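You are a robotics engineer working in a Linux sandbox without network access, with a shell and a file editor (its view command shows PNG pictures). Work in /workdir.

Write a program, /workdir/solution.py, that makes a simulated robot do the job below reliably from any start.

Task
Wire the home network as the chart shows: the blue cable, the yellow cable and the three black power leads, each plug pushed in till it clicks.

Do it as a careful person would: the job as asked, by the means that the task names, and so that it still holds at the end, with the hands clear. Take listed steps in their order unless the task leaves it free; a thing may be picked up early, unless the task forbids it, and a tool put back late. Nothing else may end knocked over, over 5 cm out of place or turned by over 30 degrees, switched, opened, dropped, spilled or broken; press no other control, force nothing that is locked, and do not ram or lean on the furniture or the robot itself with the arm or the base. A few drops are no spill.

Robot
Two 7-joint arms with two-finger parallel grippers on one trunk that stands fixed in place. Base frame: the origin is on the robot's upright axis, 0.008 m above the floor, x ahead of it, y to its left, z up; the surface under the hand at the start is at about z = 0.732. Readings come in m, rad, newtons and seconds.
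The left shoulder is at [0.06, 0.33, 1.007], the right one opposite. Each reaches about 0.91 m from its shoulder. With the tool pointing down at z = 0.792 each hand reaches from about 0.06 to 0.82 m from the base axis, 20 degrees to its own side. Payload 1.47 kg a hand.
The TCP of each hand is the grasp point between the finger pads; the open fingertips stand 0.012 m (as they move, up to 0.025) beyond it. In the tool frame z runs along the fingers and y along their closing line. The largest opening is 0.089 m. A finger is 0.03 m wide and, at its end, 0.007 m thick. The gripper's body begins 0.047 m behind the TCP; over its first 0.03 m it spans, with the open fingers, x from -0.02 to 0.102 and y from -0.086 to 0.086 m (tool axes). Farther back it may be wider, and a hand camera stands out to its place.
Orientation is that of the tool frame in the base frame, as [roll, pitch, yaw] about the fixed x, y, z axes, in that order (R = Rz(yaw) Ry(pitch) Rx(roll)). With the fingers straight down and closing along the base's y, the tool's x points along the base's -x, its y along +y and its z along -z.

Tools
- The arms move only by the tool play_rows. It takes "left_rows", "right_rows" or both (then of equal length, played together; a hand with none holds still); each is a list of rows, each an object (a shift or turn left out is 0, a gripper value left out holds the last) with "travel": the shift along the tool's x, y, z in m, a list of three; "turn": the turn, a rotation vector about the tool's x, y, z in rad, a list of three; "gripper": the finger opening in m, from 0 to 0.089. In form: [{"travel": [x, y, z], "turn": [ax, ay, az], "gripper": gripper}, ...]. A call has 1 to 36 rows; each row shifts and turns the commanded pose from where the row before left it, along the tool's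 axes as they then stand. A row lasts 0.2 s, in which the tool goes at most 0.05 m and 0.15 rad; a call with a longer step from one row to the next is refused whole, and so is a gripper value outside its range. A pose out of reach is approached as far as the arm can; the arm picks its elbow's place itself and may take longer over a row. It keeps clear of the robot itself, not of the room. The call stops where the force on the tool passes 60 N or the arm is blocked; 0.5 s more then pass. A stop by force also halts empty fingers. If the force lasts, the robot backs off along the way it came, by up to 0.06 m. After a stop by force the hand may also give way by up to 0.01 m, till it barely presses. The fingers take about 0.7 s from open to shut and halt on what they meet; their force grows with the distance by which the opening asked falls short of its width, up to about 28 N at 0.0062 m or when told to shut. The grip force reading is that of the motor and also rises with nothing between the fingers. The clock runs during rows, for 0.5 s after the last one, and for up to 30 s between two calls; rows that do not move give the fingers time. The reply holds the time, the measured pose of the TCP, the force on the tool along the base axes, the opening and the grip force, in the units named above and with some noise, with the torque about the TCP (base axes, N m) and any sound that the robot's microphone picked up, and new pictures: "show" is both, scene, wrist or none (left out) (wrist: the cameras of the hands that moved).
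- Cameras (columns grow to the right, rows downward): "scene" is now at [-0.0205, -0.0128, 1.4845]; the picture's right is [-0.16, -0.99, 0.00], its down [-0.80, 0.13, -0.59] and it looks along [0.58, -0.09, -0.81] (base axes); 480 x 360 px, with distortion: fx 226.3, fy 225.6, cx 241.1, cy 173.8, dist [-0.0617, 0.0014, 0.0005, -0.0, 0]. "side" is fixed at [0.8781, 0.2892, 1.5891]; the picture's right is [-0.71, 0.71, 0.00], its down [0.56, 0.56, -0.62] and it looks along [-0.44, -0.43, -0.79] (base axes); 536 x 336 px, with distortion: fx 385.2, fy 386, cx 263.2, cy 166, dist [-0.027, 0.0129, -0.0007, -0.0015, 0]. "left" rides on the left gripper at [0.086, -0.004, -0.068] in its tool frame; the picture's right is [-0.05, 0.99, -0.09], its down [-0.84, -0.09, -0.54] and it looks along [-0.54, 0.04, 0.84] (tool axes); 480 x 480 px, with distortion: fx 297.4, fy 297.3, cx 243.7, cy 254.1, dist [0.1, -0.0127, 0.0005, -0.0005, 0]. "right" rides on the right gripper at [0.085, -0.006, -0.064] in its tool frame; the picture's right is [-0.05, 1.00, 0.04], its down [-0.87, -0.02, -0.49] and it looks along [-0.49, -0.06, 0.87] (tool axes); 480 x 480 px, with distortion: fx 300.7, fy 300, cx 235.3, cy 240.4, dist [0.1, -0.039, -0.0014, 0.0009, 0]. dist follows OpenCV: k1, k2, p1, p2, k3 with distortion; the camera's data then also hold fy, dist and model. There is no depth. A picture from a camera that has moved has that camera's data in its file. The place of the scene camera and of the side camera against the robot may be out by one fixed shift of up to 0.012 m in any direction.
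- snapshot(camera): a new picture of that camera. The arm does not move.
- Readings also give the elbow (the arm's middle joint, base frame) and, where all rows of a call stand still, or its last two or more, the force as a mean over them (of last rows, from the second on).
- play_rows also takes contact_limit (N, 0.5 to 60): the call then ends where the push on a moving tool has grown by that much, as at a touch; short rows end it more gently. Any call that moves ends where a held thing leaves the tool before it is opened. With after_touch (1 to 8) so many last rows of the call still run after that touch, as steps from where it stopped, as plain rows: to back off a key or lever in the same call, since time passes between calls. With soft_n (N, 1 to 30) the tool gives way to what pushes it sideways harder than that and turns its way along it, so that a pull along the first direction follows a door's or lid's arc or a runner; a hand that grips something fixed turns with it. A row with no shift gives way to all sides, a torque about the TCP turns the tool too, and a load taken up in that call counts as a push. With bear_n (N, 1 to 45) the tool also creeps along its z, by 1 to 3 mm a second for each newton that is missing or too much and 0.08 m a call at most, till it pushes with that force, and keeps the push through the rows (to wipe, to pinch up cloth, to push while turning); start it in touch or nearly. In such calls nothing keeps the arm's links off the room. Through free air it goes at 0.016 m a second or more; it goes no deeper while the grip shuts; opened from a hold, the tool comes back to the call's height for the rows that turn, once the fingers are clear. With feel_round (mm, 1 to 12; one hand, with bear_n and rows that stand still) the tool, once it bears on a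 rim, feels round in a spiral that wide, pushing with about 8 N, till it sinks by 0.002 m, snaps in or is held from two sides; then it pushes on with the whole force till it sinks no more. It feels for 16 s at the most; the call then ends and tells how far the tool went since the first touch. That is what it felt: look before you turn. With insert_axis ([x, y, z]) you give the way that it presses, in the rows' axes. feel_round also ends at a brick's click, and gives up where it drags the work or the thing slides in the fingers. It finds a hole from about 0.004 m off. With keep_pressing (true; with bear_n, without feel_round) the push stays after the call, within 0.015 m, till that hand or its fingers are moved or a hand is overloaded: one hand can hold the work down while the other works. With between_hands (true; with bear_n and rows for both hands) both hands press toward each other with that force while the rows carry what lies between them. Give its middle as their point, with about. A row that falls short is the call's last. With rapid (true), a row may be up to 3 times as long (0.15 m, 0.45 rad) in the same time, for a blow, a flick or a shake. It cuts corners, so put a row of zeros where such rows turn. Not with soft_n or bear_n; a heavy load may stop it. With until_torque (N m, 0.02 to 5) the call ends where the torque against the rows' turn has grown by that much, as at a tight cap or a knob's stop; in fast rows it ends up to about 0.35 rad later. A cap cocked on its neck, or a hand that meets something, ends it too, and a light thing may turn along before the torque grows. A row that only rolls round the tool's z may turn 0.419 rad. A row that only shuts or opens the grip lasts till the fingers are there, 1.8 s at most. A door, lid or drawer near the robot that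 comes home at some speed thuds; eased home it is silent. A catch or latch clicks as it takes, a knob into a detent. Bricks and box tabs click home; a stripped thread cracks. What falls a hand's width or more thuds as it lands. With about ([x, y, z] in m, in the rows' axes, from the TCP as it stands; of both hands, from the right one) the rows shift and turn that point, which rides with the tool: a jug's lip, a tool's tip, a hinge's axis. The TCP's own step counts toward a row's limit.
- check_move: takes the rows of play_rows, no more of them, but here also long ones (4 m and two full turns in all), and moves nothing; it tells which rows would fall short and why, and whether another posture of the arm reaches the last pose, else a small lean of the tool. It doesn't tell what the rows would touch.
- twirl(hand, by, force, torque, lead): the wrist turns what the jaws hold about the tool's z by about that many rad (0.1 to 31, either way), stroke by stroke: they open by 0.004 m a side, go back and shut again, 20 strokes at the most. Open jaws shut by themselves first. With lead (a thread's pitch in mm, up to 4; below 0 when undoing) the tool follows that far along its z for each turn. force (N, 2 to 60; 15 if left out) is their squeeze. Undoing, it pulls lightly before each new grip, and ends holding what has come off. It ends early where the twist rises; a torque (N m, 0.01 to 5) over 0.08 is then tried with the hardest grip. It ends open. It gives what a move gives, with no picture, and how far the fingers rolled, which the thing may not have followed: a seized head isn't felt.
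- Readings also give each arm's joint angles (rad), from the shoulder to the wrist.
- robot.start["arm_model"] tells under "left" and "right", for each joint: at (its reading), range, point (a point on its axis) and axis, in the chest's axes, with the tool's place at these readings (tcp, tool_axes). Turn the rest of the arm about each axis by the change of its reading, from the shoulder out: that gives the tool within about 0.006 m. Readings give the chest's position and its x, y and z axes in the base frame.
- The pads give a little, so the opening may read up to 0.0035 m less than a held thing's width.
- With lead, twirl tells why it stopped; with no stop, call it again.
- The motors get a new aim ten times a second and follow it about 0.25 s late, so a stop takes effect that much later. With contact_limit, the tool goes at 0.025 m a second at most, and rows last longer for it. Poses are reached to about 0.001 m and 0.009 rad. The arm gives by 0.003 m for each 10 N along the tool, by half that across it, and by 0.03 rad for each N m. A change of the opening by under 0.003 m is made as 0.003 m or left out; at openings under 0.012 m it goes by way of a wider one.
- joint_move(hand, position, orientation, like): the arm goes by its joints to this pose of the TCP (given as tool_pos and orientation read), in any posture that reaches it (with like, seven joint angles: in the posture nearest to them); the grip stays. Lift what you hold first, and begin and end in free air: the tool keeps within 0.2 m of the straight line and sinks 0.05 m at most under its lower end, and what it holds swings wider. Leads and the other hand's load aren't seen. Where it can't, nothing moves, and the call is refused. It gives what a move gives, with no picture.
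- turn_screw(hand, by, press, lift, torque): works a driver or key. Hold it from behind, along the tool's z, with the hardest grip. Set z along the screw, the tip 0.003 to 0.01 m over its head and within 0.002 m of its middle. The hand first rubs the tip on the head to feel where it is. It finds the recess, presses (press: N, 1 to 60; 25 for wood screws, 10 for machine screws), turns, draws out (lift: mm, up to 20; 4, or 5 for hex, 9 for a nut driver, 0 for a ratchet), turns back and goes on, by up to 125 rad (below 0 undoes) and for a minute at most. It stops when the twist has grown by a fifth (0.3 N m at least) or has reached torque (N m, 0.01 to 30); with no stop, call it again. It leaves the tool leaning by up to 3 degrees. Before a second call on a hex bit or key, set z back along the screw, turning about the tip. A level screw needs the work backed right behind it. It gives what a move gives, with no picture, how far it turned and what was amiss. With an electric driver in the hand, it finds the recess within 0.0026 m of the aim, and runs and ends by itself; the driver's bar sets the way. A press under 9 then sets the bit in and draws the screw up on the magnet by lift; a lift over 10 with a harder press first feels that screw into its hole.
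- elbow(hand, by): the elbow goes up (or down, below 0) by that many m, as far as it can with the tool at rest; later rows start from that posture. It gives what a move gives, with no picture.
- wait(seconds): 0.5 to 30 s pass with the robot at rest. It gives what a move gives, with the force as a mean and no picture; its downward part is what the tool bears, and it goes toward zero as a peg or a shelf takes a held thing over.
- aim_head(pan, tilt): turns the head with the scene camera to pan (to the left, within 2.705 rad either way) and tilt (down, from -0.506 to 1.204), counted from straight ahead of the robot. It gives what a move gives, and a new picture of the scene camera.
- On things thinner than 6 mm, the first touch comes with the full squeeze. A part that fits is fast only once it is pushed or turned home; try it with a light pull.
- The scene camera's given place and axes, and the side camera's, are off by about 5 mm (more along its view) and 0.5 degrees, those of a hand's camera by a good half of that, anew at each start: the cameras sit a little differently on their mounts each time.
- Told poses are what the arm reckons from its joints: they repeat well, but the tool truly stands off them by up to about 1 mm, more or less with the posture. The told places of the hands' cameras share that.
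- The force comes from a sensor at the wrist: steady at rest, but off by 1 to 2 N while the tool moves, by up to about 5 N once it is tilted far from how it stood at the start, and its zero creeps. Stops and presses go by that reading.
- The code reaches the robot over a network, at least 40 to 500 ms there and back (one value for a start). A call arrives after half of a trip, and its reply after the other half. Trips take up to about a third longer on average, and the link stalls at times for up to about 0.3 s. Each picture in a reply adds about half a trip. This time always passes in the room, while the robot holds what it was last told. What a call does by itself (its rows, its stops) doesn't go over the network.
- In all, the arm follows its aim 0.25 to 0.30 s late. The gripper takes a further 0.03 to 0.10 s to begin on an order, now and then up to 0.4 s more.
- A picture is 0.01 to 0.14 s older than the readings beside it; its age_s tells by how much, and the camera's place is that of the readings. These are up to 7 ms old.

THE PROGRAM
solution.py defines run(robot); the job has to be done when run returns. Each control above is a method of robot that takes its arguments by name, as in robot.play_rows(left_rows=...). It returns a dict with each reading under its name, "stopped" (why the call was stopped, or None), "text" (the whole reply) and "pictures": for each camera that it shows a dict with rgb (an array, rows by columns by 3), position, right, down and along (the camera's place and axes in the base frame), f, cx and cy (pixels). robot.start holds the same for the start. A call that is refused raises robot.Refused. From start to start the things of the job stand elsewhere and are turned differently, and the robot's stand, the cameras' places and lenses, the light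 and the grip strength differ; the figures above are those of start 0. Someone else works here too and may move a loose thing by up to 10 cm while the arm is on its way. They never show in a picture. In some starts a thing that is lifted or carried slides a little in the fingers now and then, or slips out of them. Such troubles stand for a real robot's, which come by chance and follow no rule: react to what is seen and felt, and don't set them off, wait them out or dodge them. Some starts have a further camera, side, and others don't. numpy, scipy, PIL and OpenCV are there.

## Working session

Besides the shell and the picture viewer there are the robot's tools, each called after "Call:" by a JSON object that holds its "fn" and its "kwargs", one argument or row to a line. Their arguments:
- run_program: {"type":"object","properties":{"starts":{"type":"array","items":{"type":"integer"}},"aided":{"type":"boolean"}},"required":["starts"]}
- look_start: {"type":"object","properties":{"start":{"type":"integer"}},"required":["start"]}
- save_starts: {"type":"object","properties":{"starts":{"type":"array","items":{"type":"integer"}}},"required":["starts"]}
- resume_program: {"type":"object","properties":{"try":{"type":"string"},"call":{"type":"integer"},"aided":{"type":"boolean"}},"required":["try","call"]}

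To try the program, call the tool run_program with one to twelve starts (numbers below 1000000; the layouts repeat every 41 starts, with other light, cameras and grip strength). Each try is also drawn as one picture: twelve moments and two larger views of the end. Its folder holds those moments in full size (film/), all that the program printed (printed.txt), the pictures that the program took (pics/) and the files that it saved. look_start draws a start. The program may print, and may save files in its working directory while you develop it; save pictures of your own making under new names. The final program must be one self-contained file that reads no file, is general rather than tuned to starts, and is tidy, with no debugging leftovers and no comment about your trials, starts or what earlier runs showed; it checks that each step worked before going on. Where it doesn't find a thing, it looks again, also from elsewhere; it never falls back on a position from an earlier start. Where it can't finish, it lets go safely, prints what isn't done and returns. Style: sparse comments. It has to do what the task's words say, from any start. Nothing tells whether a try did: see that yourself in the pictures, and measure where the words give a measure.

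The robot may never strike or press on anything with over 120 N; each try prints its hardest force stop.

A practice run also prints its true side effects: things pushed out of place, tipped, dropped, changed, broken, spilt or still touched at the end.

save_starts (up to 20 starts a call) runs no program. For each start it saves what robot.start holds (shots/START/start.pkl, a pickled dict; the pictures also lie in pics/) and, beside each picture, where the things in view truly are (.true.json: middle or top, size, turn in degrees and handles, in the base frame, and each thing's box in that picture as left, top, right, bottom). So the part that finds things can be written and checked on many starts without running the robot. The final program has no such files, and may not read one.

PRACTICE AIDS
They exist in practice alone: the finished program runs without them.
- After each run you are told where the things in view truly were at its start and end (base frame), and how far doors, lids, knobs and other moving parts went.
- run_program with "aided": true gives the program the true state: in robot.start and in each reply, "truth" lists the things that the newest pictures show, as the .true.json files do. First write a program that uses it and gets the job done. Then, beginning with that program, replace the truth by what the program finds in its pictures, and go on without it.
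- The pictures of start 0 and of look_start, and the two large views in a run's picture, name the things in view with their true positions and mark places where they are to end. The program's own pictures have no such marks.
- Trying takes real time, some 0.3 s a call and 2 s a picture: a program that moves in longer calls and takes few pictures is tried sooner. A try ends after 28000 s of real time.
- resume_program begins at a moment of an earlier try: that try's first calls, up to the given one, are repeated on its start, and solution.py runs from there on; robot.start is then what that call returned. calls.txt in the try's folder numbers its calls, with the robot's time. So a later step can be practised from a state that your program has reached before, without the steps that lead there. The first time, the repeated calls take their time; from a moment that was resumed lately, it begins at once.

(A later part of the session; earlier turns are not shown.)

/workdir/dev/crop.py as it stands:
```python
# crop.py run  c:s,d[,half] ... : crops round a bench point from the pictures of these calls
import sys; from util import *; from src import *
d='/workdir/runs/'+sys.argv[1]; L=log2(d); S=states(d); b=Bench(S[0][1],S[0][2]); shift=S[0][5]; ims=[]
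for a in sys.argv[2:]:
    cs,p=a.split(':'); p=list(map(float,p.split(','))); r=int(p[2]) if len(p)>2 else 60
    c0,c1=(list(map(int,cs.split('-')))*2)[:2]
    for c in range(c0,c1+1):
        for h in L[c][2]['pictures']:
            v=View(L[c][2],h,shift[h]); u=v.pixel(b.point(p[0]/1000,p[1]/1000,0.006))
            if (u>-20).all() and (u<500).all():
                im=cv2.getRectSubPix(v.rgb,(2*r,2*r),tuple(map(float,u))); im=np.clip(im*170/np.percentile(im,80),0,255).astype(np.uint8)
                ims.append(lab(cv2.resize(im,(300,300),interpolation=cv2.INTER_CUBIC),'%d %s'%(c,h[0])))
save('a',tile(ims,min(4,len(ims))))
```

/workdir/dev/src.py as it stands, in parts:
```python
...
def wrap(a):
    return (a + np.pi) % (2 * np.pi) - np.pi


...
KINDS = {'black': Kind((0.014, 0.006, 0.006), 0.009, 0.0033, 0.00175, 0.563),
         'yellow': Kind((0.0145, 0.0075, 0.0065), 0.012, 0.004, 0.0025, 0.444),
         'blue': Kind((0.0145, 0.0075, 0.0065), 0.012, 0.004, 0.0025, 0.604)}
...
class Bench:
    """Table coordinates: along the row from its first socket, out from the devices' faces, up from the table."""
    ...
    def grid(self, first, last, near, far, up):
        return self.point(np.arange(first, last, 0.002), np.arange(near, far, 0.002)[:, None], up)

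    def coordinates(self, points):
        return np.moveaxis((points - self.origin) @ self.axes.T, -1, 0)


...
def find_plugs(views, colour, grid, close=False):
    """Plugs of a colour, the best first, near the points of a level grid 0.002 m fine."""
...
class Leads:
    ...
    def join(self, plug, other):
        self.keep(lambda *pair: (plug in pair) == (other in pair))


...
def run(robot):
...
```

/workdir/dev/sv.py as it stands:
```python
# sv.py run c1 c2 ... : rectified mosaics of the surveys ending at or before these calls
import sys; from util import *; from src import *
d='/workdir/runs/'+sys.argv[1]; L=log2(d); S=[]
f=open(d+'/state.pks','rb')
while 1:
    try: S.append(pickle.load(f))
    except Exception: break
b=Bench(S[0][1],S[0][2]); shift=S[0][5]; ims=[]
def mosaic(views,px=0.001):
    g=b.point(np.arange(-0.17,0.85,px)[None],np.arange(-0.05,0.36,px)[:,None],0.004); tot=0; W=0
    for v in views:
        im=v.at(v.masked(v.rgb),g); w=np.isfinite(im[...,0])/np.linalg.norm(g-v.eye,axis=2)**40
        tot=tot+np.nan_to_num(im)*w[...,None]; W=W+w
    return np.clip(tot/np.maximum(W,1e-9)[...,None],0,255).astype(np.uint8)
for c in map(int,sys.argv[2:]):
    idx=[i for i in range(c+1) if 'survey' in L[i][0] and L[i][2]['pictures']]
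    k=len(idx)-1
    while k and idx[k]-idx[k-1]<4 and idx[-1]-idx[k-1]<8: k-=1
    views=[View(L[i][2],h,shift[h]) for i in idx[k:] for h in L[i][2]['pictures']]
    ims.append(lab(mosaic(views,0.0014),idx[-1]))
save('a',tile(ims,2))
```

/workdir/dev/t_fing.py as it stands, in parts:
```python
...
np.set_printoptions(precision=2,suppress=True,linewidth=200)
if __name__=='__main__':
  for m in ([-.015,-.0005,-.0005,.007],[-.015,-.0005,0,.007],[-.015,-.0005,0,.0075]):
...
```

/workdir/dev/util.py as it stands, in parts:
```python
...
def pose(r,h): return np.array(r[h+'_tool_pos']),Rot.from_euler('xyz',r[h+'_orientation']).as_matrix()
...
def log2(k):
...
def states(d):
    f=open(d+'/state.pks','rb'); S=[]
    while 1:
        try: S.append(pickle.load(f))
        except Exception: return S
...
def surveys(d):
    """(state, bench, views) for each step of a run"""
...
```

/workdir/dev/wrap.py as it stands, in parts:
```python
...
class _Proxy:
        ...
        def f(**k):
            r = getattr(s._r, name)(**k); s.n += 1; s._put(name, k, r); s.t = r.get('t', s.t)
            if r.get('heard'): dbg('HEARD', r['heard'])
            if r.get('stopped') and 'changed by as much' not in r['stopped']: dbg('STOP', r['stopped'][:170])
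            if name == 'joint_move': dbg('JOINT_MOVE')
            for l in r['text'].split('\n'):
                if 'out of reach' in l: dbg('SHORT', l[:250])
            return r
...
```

View /workdir/runs/013_start6/film.png

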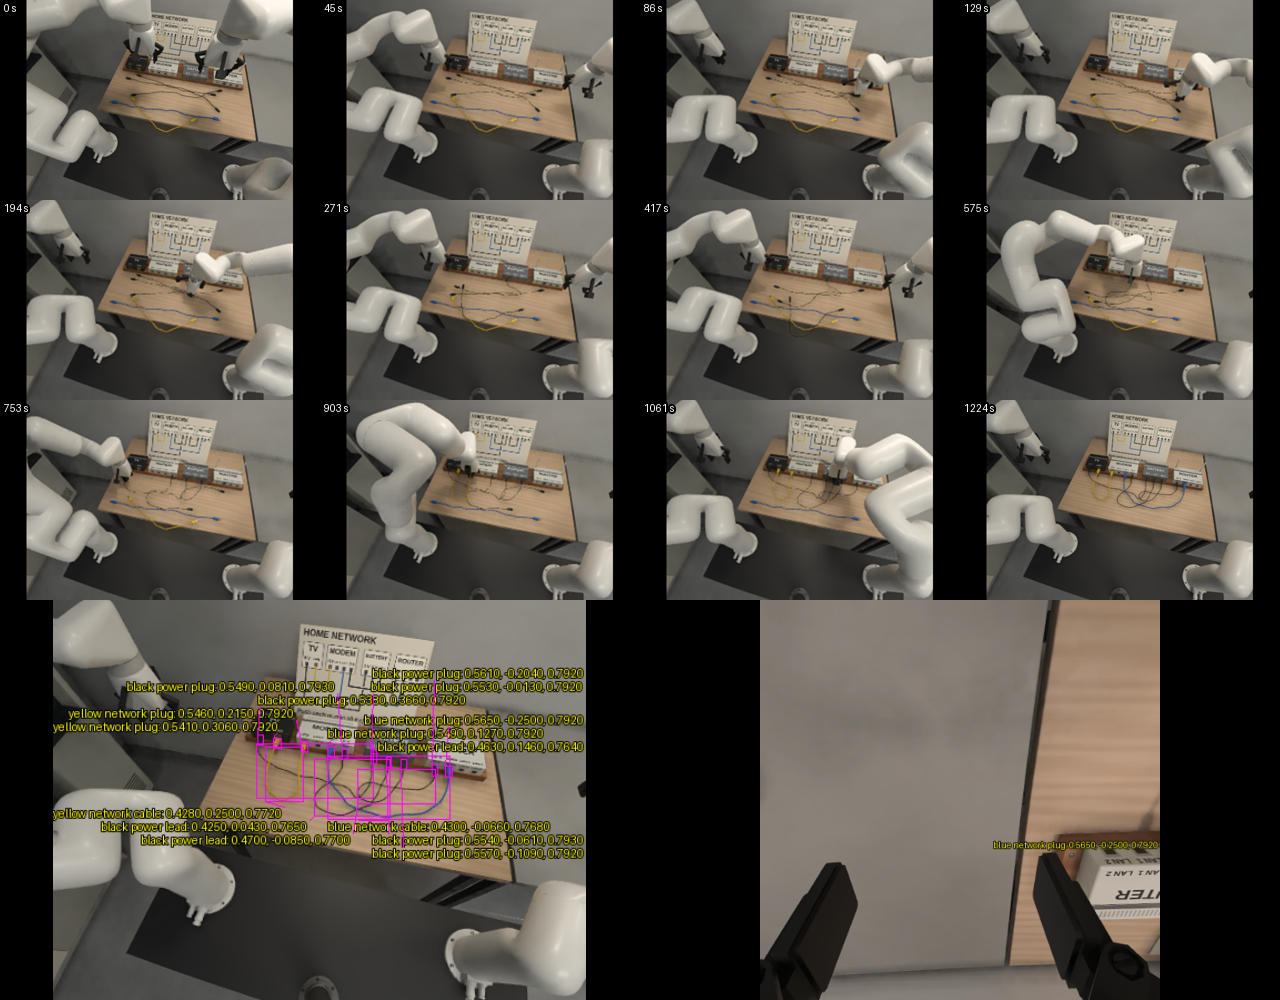

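```bash
cd /workdir/dev && python3 - <<'E'
import subprocess,cv2,numpy as np
ims=[]
for n in (0,3,6,10,14,25):
    subprocess.run(['python3','sv.py','013_start%d'%n,'26'])
    ims.append(cv2.imread('/workdir/v/a.png')[:, :729])
cv2.imwrite('/workdir/v/b.png',np.vstack([np.hstack(ims[i:i+2]) for i in (0,2,4)]))
E
```

```text
(no output)
```

View /workdir/v/b.png

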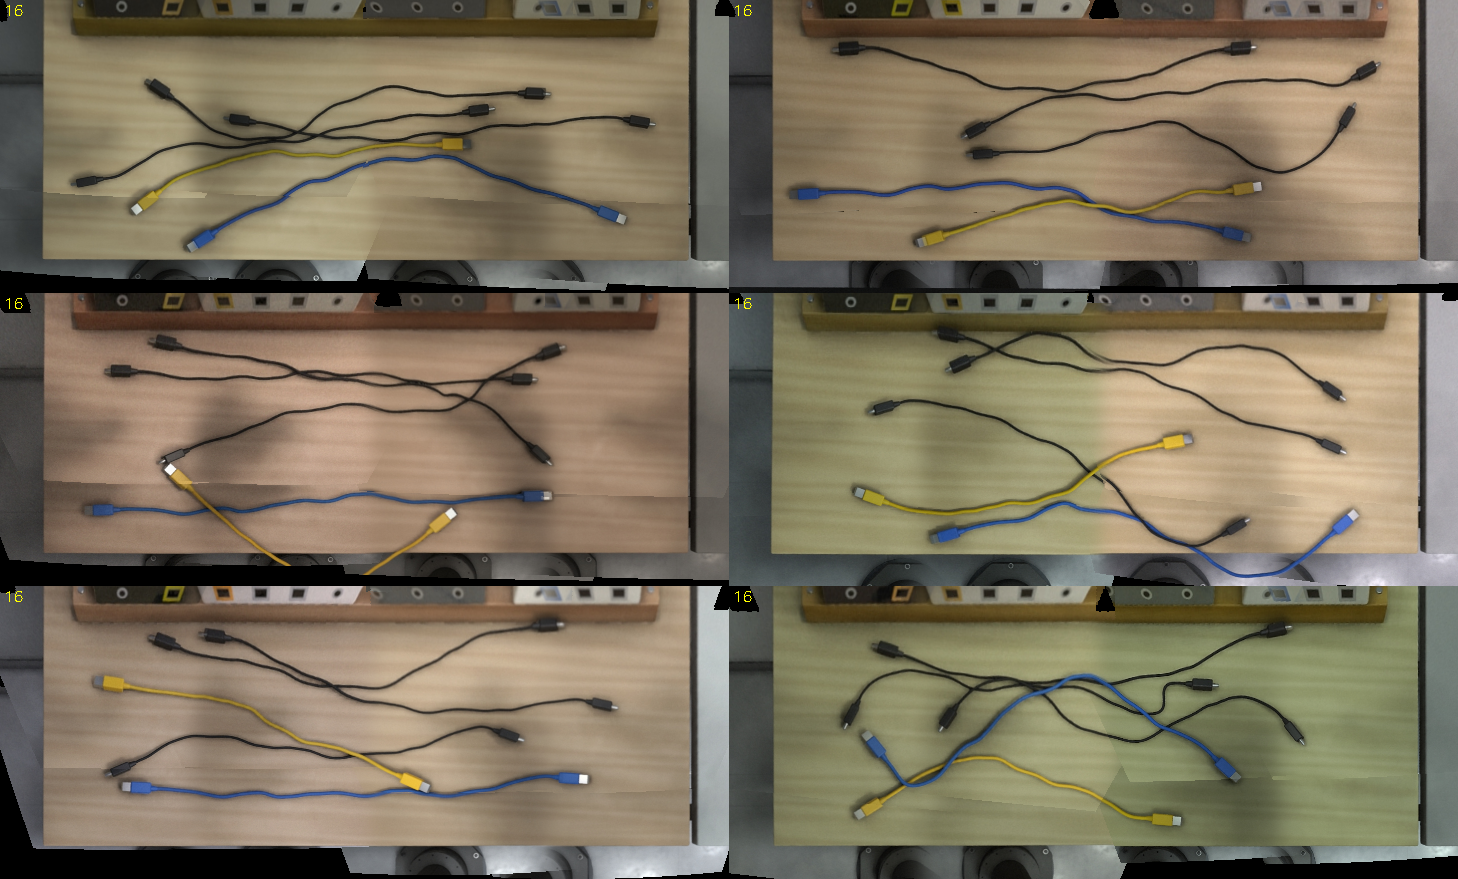

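```bash
cd /workdir/dev && cat x7.py; python3 x7.py 013_start6 285-293; python3 x7.py 013_start10 412-420; grep -h "push\|SEATED\|FEEL" ../runs/011_*/dbg.txt | awk '{printf "%s %s %s %s | ", $4,$5,$6,$7; if($4=="SEATED") print ""}' | sed 's/depth//g' | head -60
```

```text
import sys
from util import *; from src import *
np.set_printoptions(precision=1,suppress=True,linewidth=200)
d='/workdir/runs/'+sys.argv[1];L=log2(d); S=states(d); b=Bench(S[0][1],S[0][2])
for a in sys.argv[2:]:
  c0,c1=map(int,a.split('-')); p0=None
  for i in range(c0,c1+1):
    e=L[i]; r=e[2]; h=[h for h in HANDS if h+'_rows' in e[3]][0]; p,R=tool_pose(r,h)
    if p0 is None: p0,R0=p,R
    print(i,e[0][-12:],'mm',(p-p0)@b.axes.T*1000,'mrad',Rotation.from_matrix(R@R0.T).as_rotvec()@b.axes.T*1000,'F',np.array(r[h+'_contact_force'])@b.axes.T,'T',np.array(r[h+'_ft_torque'])@b.axes.T*10,r[h+'_grasp_force'],r.get('heard'),(r['stopped'] or '')[11:18],len(e[3][h+'_rows']))
  print()
285 ch/pick/grip mm [0. 0. 0.] mrad [0. 0. 0.] F [-0.1 -0.3  0. ] T [-0.3 -0.2  0.1] 18.0 None  1
286 p/fetch/pick mm [-0.1  0.2  3.9] mrad [0. 0. 0.] F [ 0.  -0.3 -0.2] T [-0.4 -0.2  0.1] 17.9 None  1
287 ch/pick/grip mm [-0.1 -0.   3.9] mrad [0. 0. 0.] F [ 0.  -0.2 -0.1] T [-0.3 -0.3  0. ] 18.5 None  1
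288 pick/guarded mm [ 1.7 -0.2 28.2] mrad [-7.2  0.2  1.3] F [-0.3 -0.4 -0.2] T [-0.4  0.2  0. ] 17.8 None  3
289 arry/guarded mm [ -30.9 -130.9   37.2] mrad [   -0.3    -8.5 -1461.7] F [-0.2 -0.2 -0.3] T [-0.3  0.1  0.1] 17.6 None  19
290 sert/guarded mm [ -30.6 -136.    36.8] mrad [   -6.1    -1.9 -1461.8] F [-0.1  0.1 -0.1] T [0.1 0.  0. ] 18.6 None  2
291 push/guarded mm [ -30.7 -143.8   36. ] mrad [  -14.     -0.8 -1459.6] F [-0.1 -0.2 -0.9] T [-0.5 -0.3  0.3] 17.6 None row 8 ( 9
292 push/guarded mm [ -30.9 -148.3   35.3] mrad [  -30.1     9.1 -1466.5] F [-1.4 17.5  1.9] T [-3.4 -0.8  0.4] 18.2 None  13
293 push/guarded mm [ -30.9 -154.7   34.8] mrad [  -39.9    17.9 -1464.4] F [-1.4 26.8  4.9] T [-5.6 -0.3  0.2] 18.1 None  12

412 ch/pick/grip mm [0. 0. 0.] mrad [0. 0. 0.] F [0.4 0.1 0. ] T [ 0.2 -0.6 -0.3] 16.6 None  1
413 p/fetch/pick mm [0.2 0.1 3.5] mrad [0. 0. 0.] F [ 0.5  0.  -0.3] T [ 0.  -0.8 -0.3] 17.4 None  1
414 ch/pick/grip mm [ 0.1 -0.1  3.5] mrad [0. 0. 0.] F [ 0.5  0.  -0.2] T [-0.1 -0.8 -0.3] 27.9 None  1
415 pick/guarded mm [-0.8  0.8 27.1] mrad [0. 0. 0.] F [ 0.4  0.  -0.4] T [-0.1 -0.6 -0.4] 27.7 None  4
416 arry/guarded mm [ -72.2 -237.7   37.5] mrad [ -0.5   0.9 911. ] F [0.4 0.3 0. ] T [ 0.4 -0.8 -0.4] 28.2 None  15
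417 sert/guarded mm [ -71.2 -241.8   35.7] mrad [ -1.    2.  919.1] F [0.2 0.3 0.1] T [ 0.3 -0.6 -0.4] 28.1 None  2
418 push/guarded mm [ -71.8 -246.7   35.4] mrad [ -3.3   4.4 922. ] F [ 0.4  0.9 -0.6] T [ 0.  -0.9 -0.4] 28.2 None row 7 ( 11
419 _step/insert mm [ -72.  -242.    35.2] mrad [ -3.3   4.4 922. ] F [ 0.4  0.1 -0.2] T [ 0.  -0.8 -0.4] 27.5 None  2
420 sert/guarded mm [ -71.5 -242.1   36.7] mrad [  5.5   5.2 914.1] F [ 0.3  0.  -0.2] T [-0.1 -0.5 -0.5] 27.9 None  1

push 22  -0.5 | FEEL  8.4 [ | SEATED 7   | 
push 22  5.5 | push 46  9.7 | SEATED 5   | 
push 22  0.2 | FEEL  5.0 [ | push 46  5.0 | push 22  -2.3 | FEEL  7.3 [ | SEATED 6   | 
push 22  2.8 | push 46  10.6 | SEATED 0   | 
push 22  4.5 | push 46  9.5 | SEATED 9   | 
push 22  7.6 | SEATED 8   | 
push 22  0.9 | FEEL  4.5 [ | push 46  4.7 | push 22  12.8 | SEATED 10   | 
push 22  -1.2 | FEEL  10.4 [ | SEATED 4   | 
push 22  7.6 | SEATED 7   | 
push 22  -0.7 | FEEL  8.8 [ | SEATED 5   | 
push 22  1.5 | FEEL  8.6 [ | SEATED 0   | 
push 22  8.7 | SEATED 6   | 
push 22  7.5 | SEATED 9   | 
push 22  0.8 | FEEL  12.1 [ | SEATED 1   | 
push 22  0.6 | FEEL  12.5 [ | SEATED 4   | 
push 22  10.7 | SEATED 10   | 
push 22  9.2 | SEATED 7   | 
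push 22  7.4 | SEATED 5   | 
push 22  -0.0 | FEEL  8.3 [ | SEATED 0   | 
push 22  2.1 | push 46  10.1 | SEATED 6   | 
push 22  1.4 | FEEL  8.9 [ | SEATED 9   | 
push 22  -1.3 | FEEL  11.8 [11.762 | SEATED 2   | 
push 22  11.5 | SEATED 1   | 
push 22  -0.2 | FEEL  11.0 [ | SEATED 4   | 
push 22  0.3 | FEEL  12.0 [ | SEATED 10   | 
push 22  1.2 | FEEL  9.5 [ | SEATED 7   | 
push 22  8.6 | SEATED 5   | 
push 22  7.9 | SEATED 6   | 
push 22  -0.2 | FEEL  8.0 [ | SEATED 0   | 
push 22  1.2 | FEEL  9.5 [ | SEATED 9   | 
push 22  0.0 | FEEL  8.3 [ | SEATED 8   | 
push 22  1.9 | FEEL  13.9 [ | SEATED 1   | 
push 22  1.3 | FEEL  13.4 [ | SEATED 4   | 
push 22  -0.3 | FEEL  12.2 [ | SEATED 10   | 
push 22  1.3 | FEEL  8.8 [ | SEATED 7   | 
push 22  -3.2 | FEEL  5.7 [ | SEATED 5   | 
push 22  0.9 | FEEL  3.9 [ | push 46  3.8 | push 22  7.6 | push 46  9.2 | SEATED 6   | 
push 22  1.2 | FEEL  9.4 [10.119 | SEATED 0   | 
push 22  1.0 | FEEL  9.2 [ | SEATED 9   | 
push 22  8.2 | SEATED 8   | 
push 22  -4.1 | FEEL  -1.3 [ | push 46  8.8 | SEATED 2   | 
push 22  7.6 | push 46  11.0 | SEATED 10   | 
push 22  -5.2 | FEEL  7.7 [ | SEATED 4   | 
```

```bash
cd /workdir/dev && cat > x10.py <<'E'
# survey misses against truth: x10.py RUN...
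import sys; from util import *; from src import *
for r in sys.argv[1:]:
    d='/workdir/runs/'+r; L=log2(d); S=states(d); last=None
    for st in S:
        b=Bench(st[1],st[2]); T={}
        for i in range(max(0,st[0]-6),st[0]+1):
            if 'survey' in L[i][0]:
              for t in L[i][2].get('truth') or []:
                if 'plug' in t['name']: T[tuple(np.round(t['centre'],2))]=t
        out=[]
        for t in T.values():
            c=np.array(t['centre']); s,dd,h=b.coordinates(c)*1000; col=t['name'].split()[0]
            if h>38 and h<50 and dd<30: continue
            P=[p for p in st[8] if p['colour']==col and p['match'] and not p['seated']]
            e=min([np.linalg.norm(p['pose'][:3]-c) for p in P]+[1])
            if e>0.012: out.append('MISS %s(%d,%d,%d)'%(col,s,dd,h))
            if col!='black' and t['tilt']>30: out.append('TILT %s(%d,%d,%d) %d'%(col,s,dd,h,t['tilt']))
        out=sorted(set(out))
        if out and out!=last: print(r,st[0],*out)
        last=out
E
python3 x10.py 013_start0 013_start3 013_start6 013_start10 013_start14 013_start25
```

```text
013_start0 45 TILT blue(100,311,6) 90 TILT blue(681,247,6) 90 TILT yellow(-71,260,6) 90 TILT yellow(344,199,6) 87
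013_start0 190 MISS yellow(348,202,6) TILT blue(100,311,6) 90 TILT blue(681,247,6) 90 TILT yellow(348,202,6) 90
013_start0 205 TILT blue(100,311,6) 90 TILT blue(681,247,6) 90 TILT yellow(348,202,6) 90
013_start0 227 TILT blue(681,247,6) 90 TILT blue(99,311,6) 90 TILT yellow(217,250,6) 90
013_start0 311 TILT blue(136,295,6) 90 TILT yellow(217,250,6) 90
013_start0 331 TILT yellow(217,250,6) 90
013_start0 352 TILT yellow(175,94,6) 88
013_start0 374 TILT yellow(140,81,6) 87
013_start0 395 TILT yellow(-31,87,8) 82
013_start0 441 TILT yellow(114,78,6) 87
013_start0 461 TILT yellow(-41,78,7) 83
013_start0 483 TILT yellow(114,77,6) 88
013_start0 503 TILT yellow(-33,87,7) 83
013_start0 533 TILT yellow(115,79,6) 88
013_start0 561 TILT yellow(-18,104,8) 82
013_start0 589 TILT yellow(92,121,6) 90
013_start0 608 TILT yellow(146,97,6) 90
013_start0 628 TILT yellow(-11,95,10) 76
013_start0 649 TILT yellow(101,76,6) 88
013_start0 671 TILT yellow(145,76,6) 87
013_start0 699 TILT yellow(10,91,9) 75
013_start0 725 TILT yellow(22,93,9) 76
013_start0 738 TILT yellow(20,93,8) 77
013_start0 758 TILT yellow(9,91,9) 76
013_start0 775 TILT yellow(12,94,10) 76
013_start0 794 TILT yellow(-19,113,9) 78
013_start3 47 MISS black(180,188,5) MISS black(185,199,5) TILT blue(-60,219,6) 90 TILT blue(535,276,6) 90 TILT yellow(114,283,6) 90 TILT yellow(550,213,6) 89
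013_start3 123 MISS black(180,187,5) MISS black(185,199,5) TILT blue(-60,219,6) 90 TILT blue(535,276,6) 90 TILT yellow(114,283,6) 90 TILT yellow(550,213,6) 89
013_start3 177 MISS black(180,187,5) MISS black(185,199,5) TILT blue(-61,219,6) 90 TILT blue(535,276,6) 90 TILT yellow(114,283,6) 90 TILT yellow(550,213,6) 89
013_start3 220 MISS black(180,188,5) MISS black(185,199,5) TILT blue(-61,219,6) 90 TILT blue(535,276,6) 90 TILT yellow(114,283,6) 90 TILT yellow(550,213,6) 89
013_start3 261 MISS black(180,188,5) MISS black(182,201,5) TILT blue(-61,219,6) 90 TILT blue(535,276,6) 90 TILT yellow(114,283,6) 90 TILT yellow(550,213,6) 89
013_start3 332 MISS black(180,188,5) MISS black(182,201,5) TILT blue(-61,219,6) 90 TILT blue(535,275,7) 90 TILT yellow(394,238,7) 86
013_start3 371 MISS black(163,141,5) MISS black(164,128,5) TILT blue(-14,223,7) 90 TILT blue(527,236,7) 90 TILT yellow(424,106,7) 87
013_start3 393 MISS black(164,129,5) MISS blue(-219,333,-730) MISS blue(285,370,-700) TILT blue(-219,333,-730) 94 TILT yellow(424,105,7) 86
013_start3 414 MISS black(164,129,5) MISS blue(-219,334,-731) MISS blue(284,370,-700) TILT blue(-219,334,-731) 94
013_start3 443 MISS blue(-219,334,-731) MISS blue(284,370,-700) TILT blue(-219,334,-731) 94
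013_start3 464 MISS blue(-219,334,-731) MISS blue(284,371,-700) TILT blue(-219,334,-731) 94
013_start3 485 MISS blue(-219,334,-731) MISS blue(283,371,-700) TILT blue(-219,334,-731) 94
013_start3 527 MISS blue(-219,334,-731) MISS blue(282,371,-700) TILT blue(-219,334,-731) 94
013_start3 549 MISS blue(-219,334,-731) MISS blue(282,372,-700) TILT blue(-219,334,-731) 94
013_start3 580 MISS blue(-219,334,-731) MISS blue(281,372,-700) MISS blue(282,372,-700) TILT blue(-219,334,-731) 94
013_start3 589 MISS blue(-219,334,-731) MISS blue(281,372,-700) TILT blue(-219,334,-731) 94
013_start3 630 MISS blue(-219,334,-731) MISS blue(281,373,-700) TILT blue(-219,334,-731) 94
013_start3 652 MISS blue(-219,334,-731) MISS blue(280,373,-700) TILT blue(-219,334,-731) 94
013_start6 45 TILT blue(-28,254,6) 90 TILT blue(577,234,6) 90 TILT yellow(447,270,6) 90 TILT yellow(78,209,7) 87
013_start6 108 TILT blue(-28,254,6) 90 TILT blue(577,234,6) 90 TILT yellow(450,274,6) 90 TILT yellow(73,207,7) 87
013_start6 128 TILT blue(-28,254,6) 90 TILT blue(577,234,6) 90 TILT yellow(451,275,6) 90 TILT yellow(73,207,7) 87
013_start6 140 TILT blue(-28,254,6) 90 TILT blue(577,234,6) 90 TILT yellow(453,277,6) 90 TILT yellow(72,207,7) 87
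013_start6 153 TILT blue(-28,254,6) 90 TILT blue(577,234,6) 90 TILT yellow(453,278,6) 90 TILT yellow(69,209,7) 87
013_start6 217 TILT blue(-28,254,6) 90 TILT blue(577,234,6) 90 TILT yellow(453,279,6) 90 TILT yellow(62,215,7) 87
013_start6 277 TILT blue(-28,254,6) 90 TILT blue(577,234,6) 90 TILT yellow(454,279,6) 90 TILT yellow(59,213,7) 87
013_start6 360 TILT blue(-28,254,6) 90 TILT blue(577,234,6) 90 TILT yellow(360,293,6) 90
013_start6 381 TILT blue(-28,254,6) 90 TILT blue(577,234,6) 90
013_start6 476 TILT blue(126,251,6) 90
013_start10 44 TILT blue(135,286,5) 90 TILT blue(693,273,5) 90 TILT yellow(21,235,5) 90 TILT yellow(462,219,6) 88
013_start10 64 TILT blue(134,286,5) 90 TILT blue(694,273,5) 90 TILT yellow(21,235,5) 90 TILT yellow(464,214,5) 90
013_start10 100 TILT blue(134,286,5) 90 TILT blue(694,273,5) 90 TILT yellow(21,235,5) 90 TILT yellow(464,213,5) 90
013_start10 278 TILT blue(134,286,5) 90 TILT blue(694,273,5) 90 TILT yellow(-25,252,5) 90 TILT yellow(400,190,5) 90
013_start10 301 TILT blue(134,286,5) 90 TILT blue(694,273,5) 90 TILT yellow(424,180,5) 90
013_start10 320 TILT blue(134,286,5) 90 TILT blue(694,273,5) 90 TILT yellow(424,179,5) 90
013_start10 341 TILT blue(134,286,5) 90 TILT blue(694,273,5) 90 TILT yellow(389,210,5) 90
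013_start10 364 TILT blue(134,286,5) 90 TILT blue(694,273,5) 90
013_start10 429 TILT blue(139,280,5) 90
013_start14 47 TILT blue(24,232,6) 90 TILT blue(629,219,6) 90 TILT yellow(-13,88,6) 90 TILT yellow(409,223,7) 88
013_start14 73 MISS black(245,76,6) MISS yellow(149,511,-683) MISS yellow(68,121,-733) TILT blue(24,233,6) 90 TILT blue(627,219,6) 90 TILT yellow(149,511,-683) 89 TILT yellow(68,121,-733) 90
013_start14 93 MISS yellow(149,511,-683) MISS yellow(68,121,-733) TILT blue(24,233,6) 90 TILT blue(627,219,6) 90 TILT yellow(149,511,-683) 89 TILT yellow(68,121,-733) 90
013_start14 113 MISS black(203,242,6) MISS yellow(149,511,-683) MISS yellow(68,121,-733) TILT blue(24,233,6) 90 TILT blue(627,219,6) 90 TILT yellow(149,511,-683) 89 TILT yellow(68,121,-733) 90
013_start14 180 MISS yellow(149,511,-683) MISS yellow(69,122,-733) TILT blue(24,233,6) 90 TILT blue(627,219,6) 90 TILT yellow(149,511,-683) 89 TILT yellow(69,122,-733) 90
013_start14 358 MISS yellow(149,511,-683) MISS yellow(69,122,-733) TILT blue(137,246,6) 90 TILT yellow(149,511,-683) 89 TILT yellow(69,122,-733) 90
013_start14 378 MISS yellow(149,511,-683) MISS yellow(69,122,-733) TILT yellow(149,511,-683) 89 TILT yellow(69,122,-733) 90
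013_start14 412 MISS yellow(149,511,-683) MISS yellow(70,122,-733) TILT yellow(149,511,-683) 89 TILT yellow(70,122,-733) 90
013_start25 47 TILT blue(32,174,7) 87 TILT blue(527,205,6) 90 TILT yellow(25,260,6) 90 TILT yellow(438,275,6) 90
013_start25 66 TILT blue(21,174,7) 85 TILT blue(527,205,6) 90 TILT yellow(25,260,6) 90 TILT yellow(438,275,6) 90
013_start25 146 TILT blue(20,174,7) 85 TILT blue(535,204,6) 90 TILT yellow(24,260,6) 90 TILT yellow(439,275,6) 90
013_start25 165 TILT blue(539,204,6) 90 TILT blue(82,148,7) 86 TILT yellow(24,260,6) 90 TILT yellow(439,275,6) 90
013_start25 206 TILT blue(539,204,6) 90 TILT blue(82,148,7) 87 TILT yellow(24,260,6) 90 TILT yellow(439,275,6) 90
013_start25 268 TILT blue(539,204,6) 90 TILT blue(82,148,7) 86 TILT yellow(24,260,6) 90 TILT yellow(439,275,6) 90
013_start25 287 TILT blue(142,84,7) 88 TILT blue(542,203,6) 90 TILT yellow(24,260,6) 90 TILT yellow(438,275,6) 90
013_start25 308 TILT blue(125,71,7) 88 TILT blue(542,203,6) 90 TILT yellow(382,258,6) 90
013_start25 328 TILT blue(11,117,6) 90 TILT blue(504,190,6) 90 TILT yellow(205,277,6) 90
013_start25 353 TILT blue(11,117,6) 90 TILT blue(504,190,6) 90
013_start25 397 MISS black(425,327,-24) MISS black(439,267,7) MISS black(485,87,6) MISS black(496,31,6) MISS black(535,212,10) MISS black(690,115,8) MISS black(767,160,15) TILT blue(13,116,6) 90 TILT blue(509,198,6) 90
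013_start25 409 MISS black(591,202,9) MISS black(597,202,9) MISS black(599,194,10) MISS black(659,115,6) MISS black(664,125,10) MISS black(685,125,6) MISS black(692,130,8) MISS black(732,182,6) MISS black(746,192,14) TILT blue(13,116,6) 90 TILT blue(509,198,6) 90
013_start25 416 MISS black(585,206,9) MISS black(592,202,9) MISS black(662,140,8) MISS black(696,129,6) TILT blue(13,116,6) 90 TILT blue(509,198,6) 90
013_start25 435 MISS black(544,217,11) MISS black(553,234,8) MISS black(556,212,15) MISS black(580,207,11) MISS black(624,204,6) MISS black(633,207,6) MISS black(649,204,7) TILT blue(13,116,6) 90 TILT blue(509,198,6) 90
013_start25 456 MISS black(515,227,10) MISS black(528,218,13) MISS black(543,235,12) MISS black(613,224,6) MISS black(626,231,6) MISS black(639,229,7) MISS black(663,235,14) MISS black(732,183,18) TILT blue(13,116,6) 90 TILT blue(509,198,6) 90
013_start25 477 TILT blue(13,116,6) 90 TILT blue(509,198,6) 90
013_start25 498 TILT blue(129,150,6) 90
013_start25 538 MISS black(684,295,6) TILT blue(129,150,6) 90
013_start25 548 TILT blue(129,150,6) 90
013_start25 606 TILT blue(198,152,6) 90
```

```bash
cd /workdir/dev && sed -i "/TILT/d" x10.py && python3 crop.py 013_start3 42-47:182,193,40 366-371:163,135,40 && cat > x11.py <<'E'
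import sys; from util import *; from src import *
np.set_printoptions(precision=2,suppress=True,linewidth=200)
d='/workdir/runs/'+sys.argv[1]
for st,b,V in surveys(d):
    if st[0] in map(int,sys.argv[3:]):
        v=V(); F=find_plugs(v,sys.argv[2],b.grid(-0.13, 0.86, 0.004, 0.34, 0.007))
        print(st[0],[(tuple((b.coordinates(f.place)*1000).astype(int).tolist()[:2]),int(np.degrees(wrap(f.pose[3]-b.yaw))),round(float(f.match),2)) for f in F])
E
python3 x11.py 013_start3 black 47 261 371 393
```

```text
47 [((475, 58), -45, 0.79), ((716, 51), -60, 0.78), ((147, 107), 44, 0.68), ((700, 116), -34, 0.67), ((802, 281), -165, 0.27), ((802, 266), -11, 0.24), ((801, 103), -11, 0.22), ((801, 90), -11, 0.22), ((801, 61), -11, 0.22), ((196, 186), 44, 0.22), ((802, 122), -11, 0.21), ((801, 140), -11, 0.2)]
261 [((716, 51), -60, 0.8), ((702, 116), -37, 0.71), ((224, 184), 82, 0.35), ((277, 171), 119, 0.32), ((310, 153), -52, 0.32), ((802, 100), -11, 0.24), ((801, 49), -11, 0.23), ((452, 325), 25, 0.22), ((328, 126), -52, 0.22), ((803, 157), -11, 0.21), ((801, 258), -11, 0.21)]
371 [((714, 50), -60, 0.76), ((704, 116), -41, 0.68), ((183, 139), -67, 0.5), ((272, 147), -79, 0.35), ((208, 140), 55, 0.27), ((802, 285), -165, 0.26), ((802, 266), -11, 0.26), ((302, 143), -71, 0.25), ((802, 94), -11, 0.24), ((801, 78), -11, 0.23), ((801, 64), -11, 0.23), ((802, 150), -11, 0.21), ((801, 118), -11, 0.21)]
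393 [((715, 50), -60, 0.76), ((708, 118), -52, 0.73), ((222, 196), 63, 0.7), ((802, 296), 179, 0.42), ((164, 135), -105, 0.33), ((802, 100), -11, 0.23), ((802, 76), -11, 0.23), ((801, 58), -11, 0.22), ((802, 150), -11, 0.22), ((802, 120), -11, 0.21), ((802, 259), -11, 0.21)]
```

View /workdir/v/a.png

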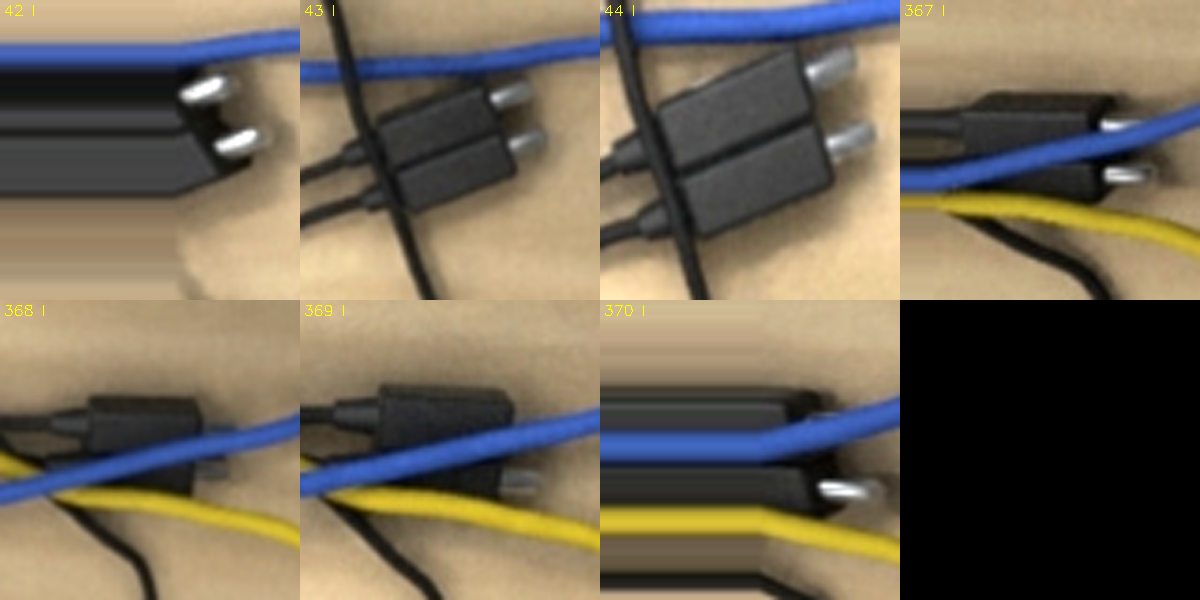

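```bash
cd /workdir/dev && cat > bench.py <<'E'
# bench.py RUN... : survey detector against truth
import sys,time; from util import *; from src import *
from multiprocessing import Pool
cv2.setNumThreads(1)
def one(r):
    d='/workdir/runs/'+r; L=log2(d); res=[]; last={}
    for st,b,V in surveys(d):
        T=[]
        for i in range(st[0],max(0,st[0]-7),-1):
            if 'survey' in L[i][0]:
              new=[t for t in L[i][2].get('truth') or [] if 'plug' in t['name'] and all(np.linalg.norm(np.subtract(t['centre'],u['centre']))>0.005 for u in T)]
              T+=new
        if len(T)>10: continue
        v=None
        for col in KINDS:
            C=[(np.array(t['centre']),np.radians(t['yaw']+90)) for t in T if col in t['name']]; A=[c for c,_ in C]
            C=[c for c in C if 0<b.coordinates(c[0])[2]<0.03]
            if not C: continue
            key=np.sort(np.array([c[0] for c in C]),0)
            if col in last and last[col].shape==key.shape and np.abs(last[col]-key).max()<0.01: continue
            last[col]=key; v=v or V(); t0=time.process_time()
            F=find_plugs(v,col,b.grid(-0.13, 0.86, 0.004, 0.34, 0.007)); res.append(('T',time.process_time()-t0))
            for c,y in C:
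                m=max([f.match for f in F if np.linalg.norm((f.place-c)[:2])<0.006 and abs(np.sin(f.pose[3]-y))<.4]+[0])
                res.append(('P',m,r,st[0],col,(b.coordinates(c)*1000).astype(int).tolist()))
            for f in F:
                if all(np.linalg.norm((f.place-c)[:2])>0.008 for c in A): res.append(('F',f.match,r,st[0],col,(b.coordinates(f.place)*1000).astype(int).tolist()))
    return res
if __name__=='__main__':
    R=sum(Pool(2).map(one,sys.argv[1:],1),[])
    P=sorted([r for r in R if r[0]=='P'],key=lambda r:r[1]); F=sorted([r for r in R if r[0]=='F'],key=lambda r:-r[1])
    print('time',np.mean([r[1] for r in R if r[0]=='T']).round(2),'n',len(P),'P<',[sum(p[1]<t for p in P) for t in (.2,.3,.4,.5)],'F>',[sum(p[1]>t for p in F) for t in (.2,.3,.4,.5)])
    f=lambda r:'%.2f %s:%d %s%s'%(r[1],r[2].replace('start',''),r[3],r[4][2],str(r[5]).replace(' ',''))
    print('P',' | '.join(map(f,P[:22]))); print('F',' | '.join(map(f,F[:16])))
E
sed -i 's/\[sum(p\[1\]<t for p in P)/[int(sum(p[1]<t for p in P))/; s/\[sum(p\[1\]>t for p in F)/[int(sum(p[1]>t for p in F))/' bench.py
export OMP_NUM_THREADS=1 OPENBLAS_NUM_THREADS=1; time python3 bench.py 013_start{0,3,6,10,14,25}
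```

```text
time 0.22 n 377 P< [44, 44, 47, 48] F> [779, 155, 24, 1]
P 0.00 013_3:47 a[185,199,5] | 0.00 013_3:47 a[180,188,5] | 0.00 013_3:67 a[185,199,5] | 0.00 013_3:67 a[180,188,5] | 0.00 013_3:123 a[185,199,5] | 0.00 013_3:123 a[180,187,5] | 0.00 013_3:123 a[117,142,7] | 0.00 013_3:177 a[185,199,5] | 0.00 013_3:177 a[180,187,5] | 0.00 013_3:220 a[185,199,5] | 0.00 013_3:220 a[180,188,5] | 0.00 013_3:240 a[185,199,5] | 0.00 013_3:240 a[180,188,5] | 0.00 013_3:261 a[182,201,5] | 0.00 013_3:261 a[180,188,5] | 0.00 013_3:332 l[394,238,7] | 0.00 013_3:371 a[163,141,5] | 0.00 013_3:371 a[164,128,5] | 0.00 013_3:371 u[527,236,7] | 0.00 013_6:360 l[360,293,6] | 0.00 013_14:204 a[630,158,6] | 0.00 013_14:226 a[629,159,6]
F 0.54 013_3:464 a[704,208,7] | 0.50 013_3:371 a[183,139,7] | 0.48 013_3:443 a[699,124,7] | 0.48 013_0:561 l[-13,119,7] | 0.45 013_25:568 a[617,197,7] | 0.44 013_25:47 a[201,86,7] | 0.44 013_3:570 a[186,165,7] | 0.43 013_25:568 a[664,194,7] | 0.43 013_6:108 a[242,319,7] | 0.43 013_14:314 a[180,317,7] | 0.42 013_14:226 a[179,319,7] | 0.42 013_10:100 a[271,205,7] | 0.42 013_25:587 a[803,296,7] | 0.42 013_3:393 a[802,296,7] | 0.42 013_10:150 a[296,217,7] | 0.42 013_14:145 a[33,318,7]
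real	0m34.274s
user	1m0.599s
sys	0m0.891s
```

```bash
cd /workdir/dev && python3 - <<'E'
s=open('bench.py').read()
s=s.replace("<0.006 and abs","<0.009 and abs").replace(">0.008 for c in A",">0.009 for c in A")
s=s.replace("    P=sorted(","    R=list({(r[0],r[2],r[4],r[5][0]//8,r[5][1]//8) if r[0]!='T' else r:r for r in R}.values())\n    P=sorted(")
open('bench.py','w').write(s)
E
export OMP_NUM_THREADS=1 OPENBLAS_NUM_THREADS=1; python3 bench.py 013_start{0,3,6,10,14,25}; python3 crop.py 013_start14 201-202:630,158,40; cp ../v/a.png ../v/b.png;  python3 crop.py 013_start3 120-121:117,142,40 329-330:394,238,40 368-369:527,236,40
```

```text
time 0.22 n 218 P< [18, 18, 20, 21] F> [339, 83, 14, 1]
P 0.00 013_3:240 a[185,199,5] | 0.00 013_3:123 a[117,142,7] | 0.00 013_3:261 a[182,201,5] | 0.00 013_3:371 a[163,141,5] | 0.00 013_3:371 u[527,236,7] | 0.00 013_14:314 a[629,159,6] | 0.00 013_25:268 a[631,144,6] | 0.00 013_25:538 a[721,152,8] | 0.00 013_25:518 a[745,240,7] | 0.00 013_25:538 a[684,295,6] | 0.00 013_25:538 a[744,200,6] | 0.00 013_25:568 a[737,200,6] | 0.00 013_25:587 a[720,148,7] | 0.00 013_25:568 a[638,263,7] | 0.00 013_25:587 a[733,197,6] | 0.00 013_25:587 a[595,241,7] | 0.00 013_25:689 a[505,109,7] | 0.00 013_25:710 a[493,203,6] | 0.33 013_3:393 a[164,129,5] | 0.35 013_14:145 a[203,242,6] | 0.45 013_14:73 a[245,76,6] | 0.52 013_6:45 l[447,270,6]
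F 0.54 013_3:464 a[704,208,7] | 0.50 013_3:371 a[183,139,7] | 0.48 013_3:443 a[699,124,7] | 0.48 013_0:561 l[-13,119,7] | 0.45 013_25:568 a[617,197,7] | 0.44 013_25:47 a[201,86,7] | 0.43 013_25:568 a[664,194,7] | 0.43 013_14:314 a[180,317,7] | 0.42 013_10:100 a[271,205,7] | 0.42 013_10:150 a[296,217,7] | 0.41 013_3:652 a[187,168,7] | 0.41 013_3:527 a[802,295,7] | 0.41 013_3:630 a[187,167,7] | 0.40 013_0:66 a[221,144,7] | 0.40 013_3:652 a[803,297,7] | 0.40 013_14:73 a[450,319,7]
```

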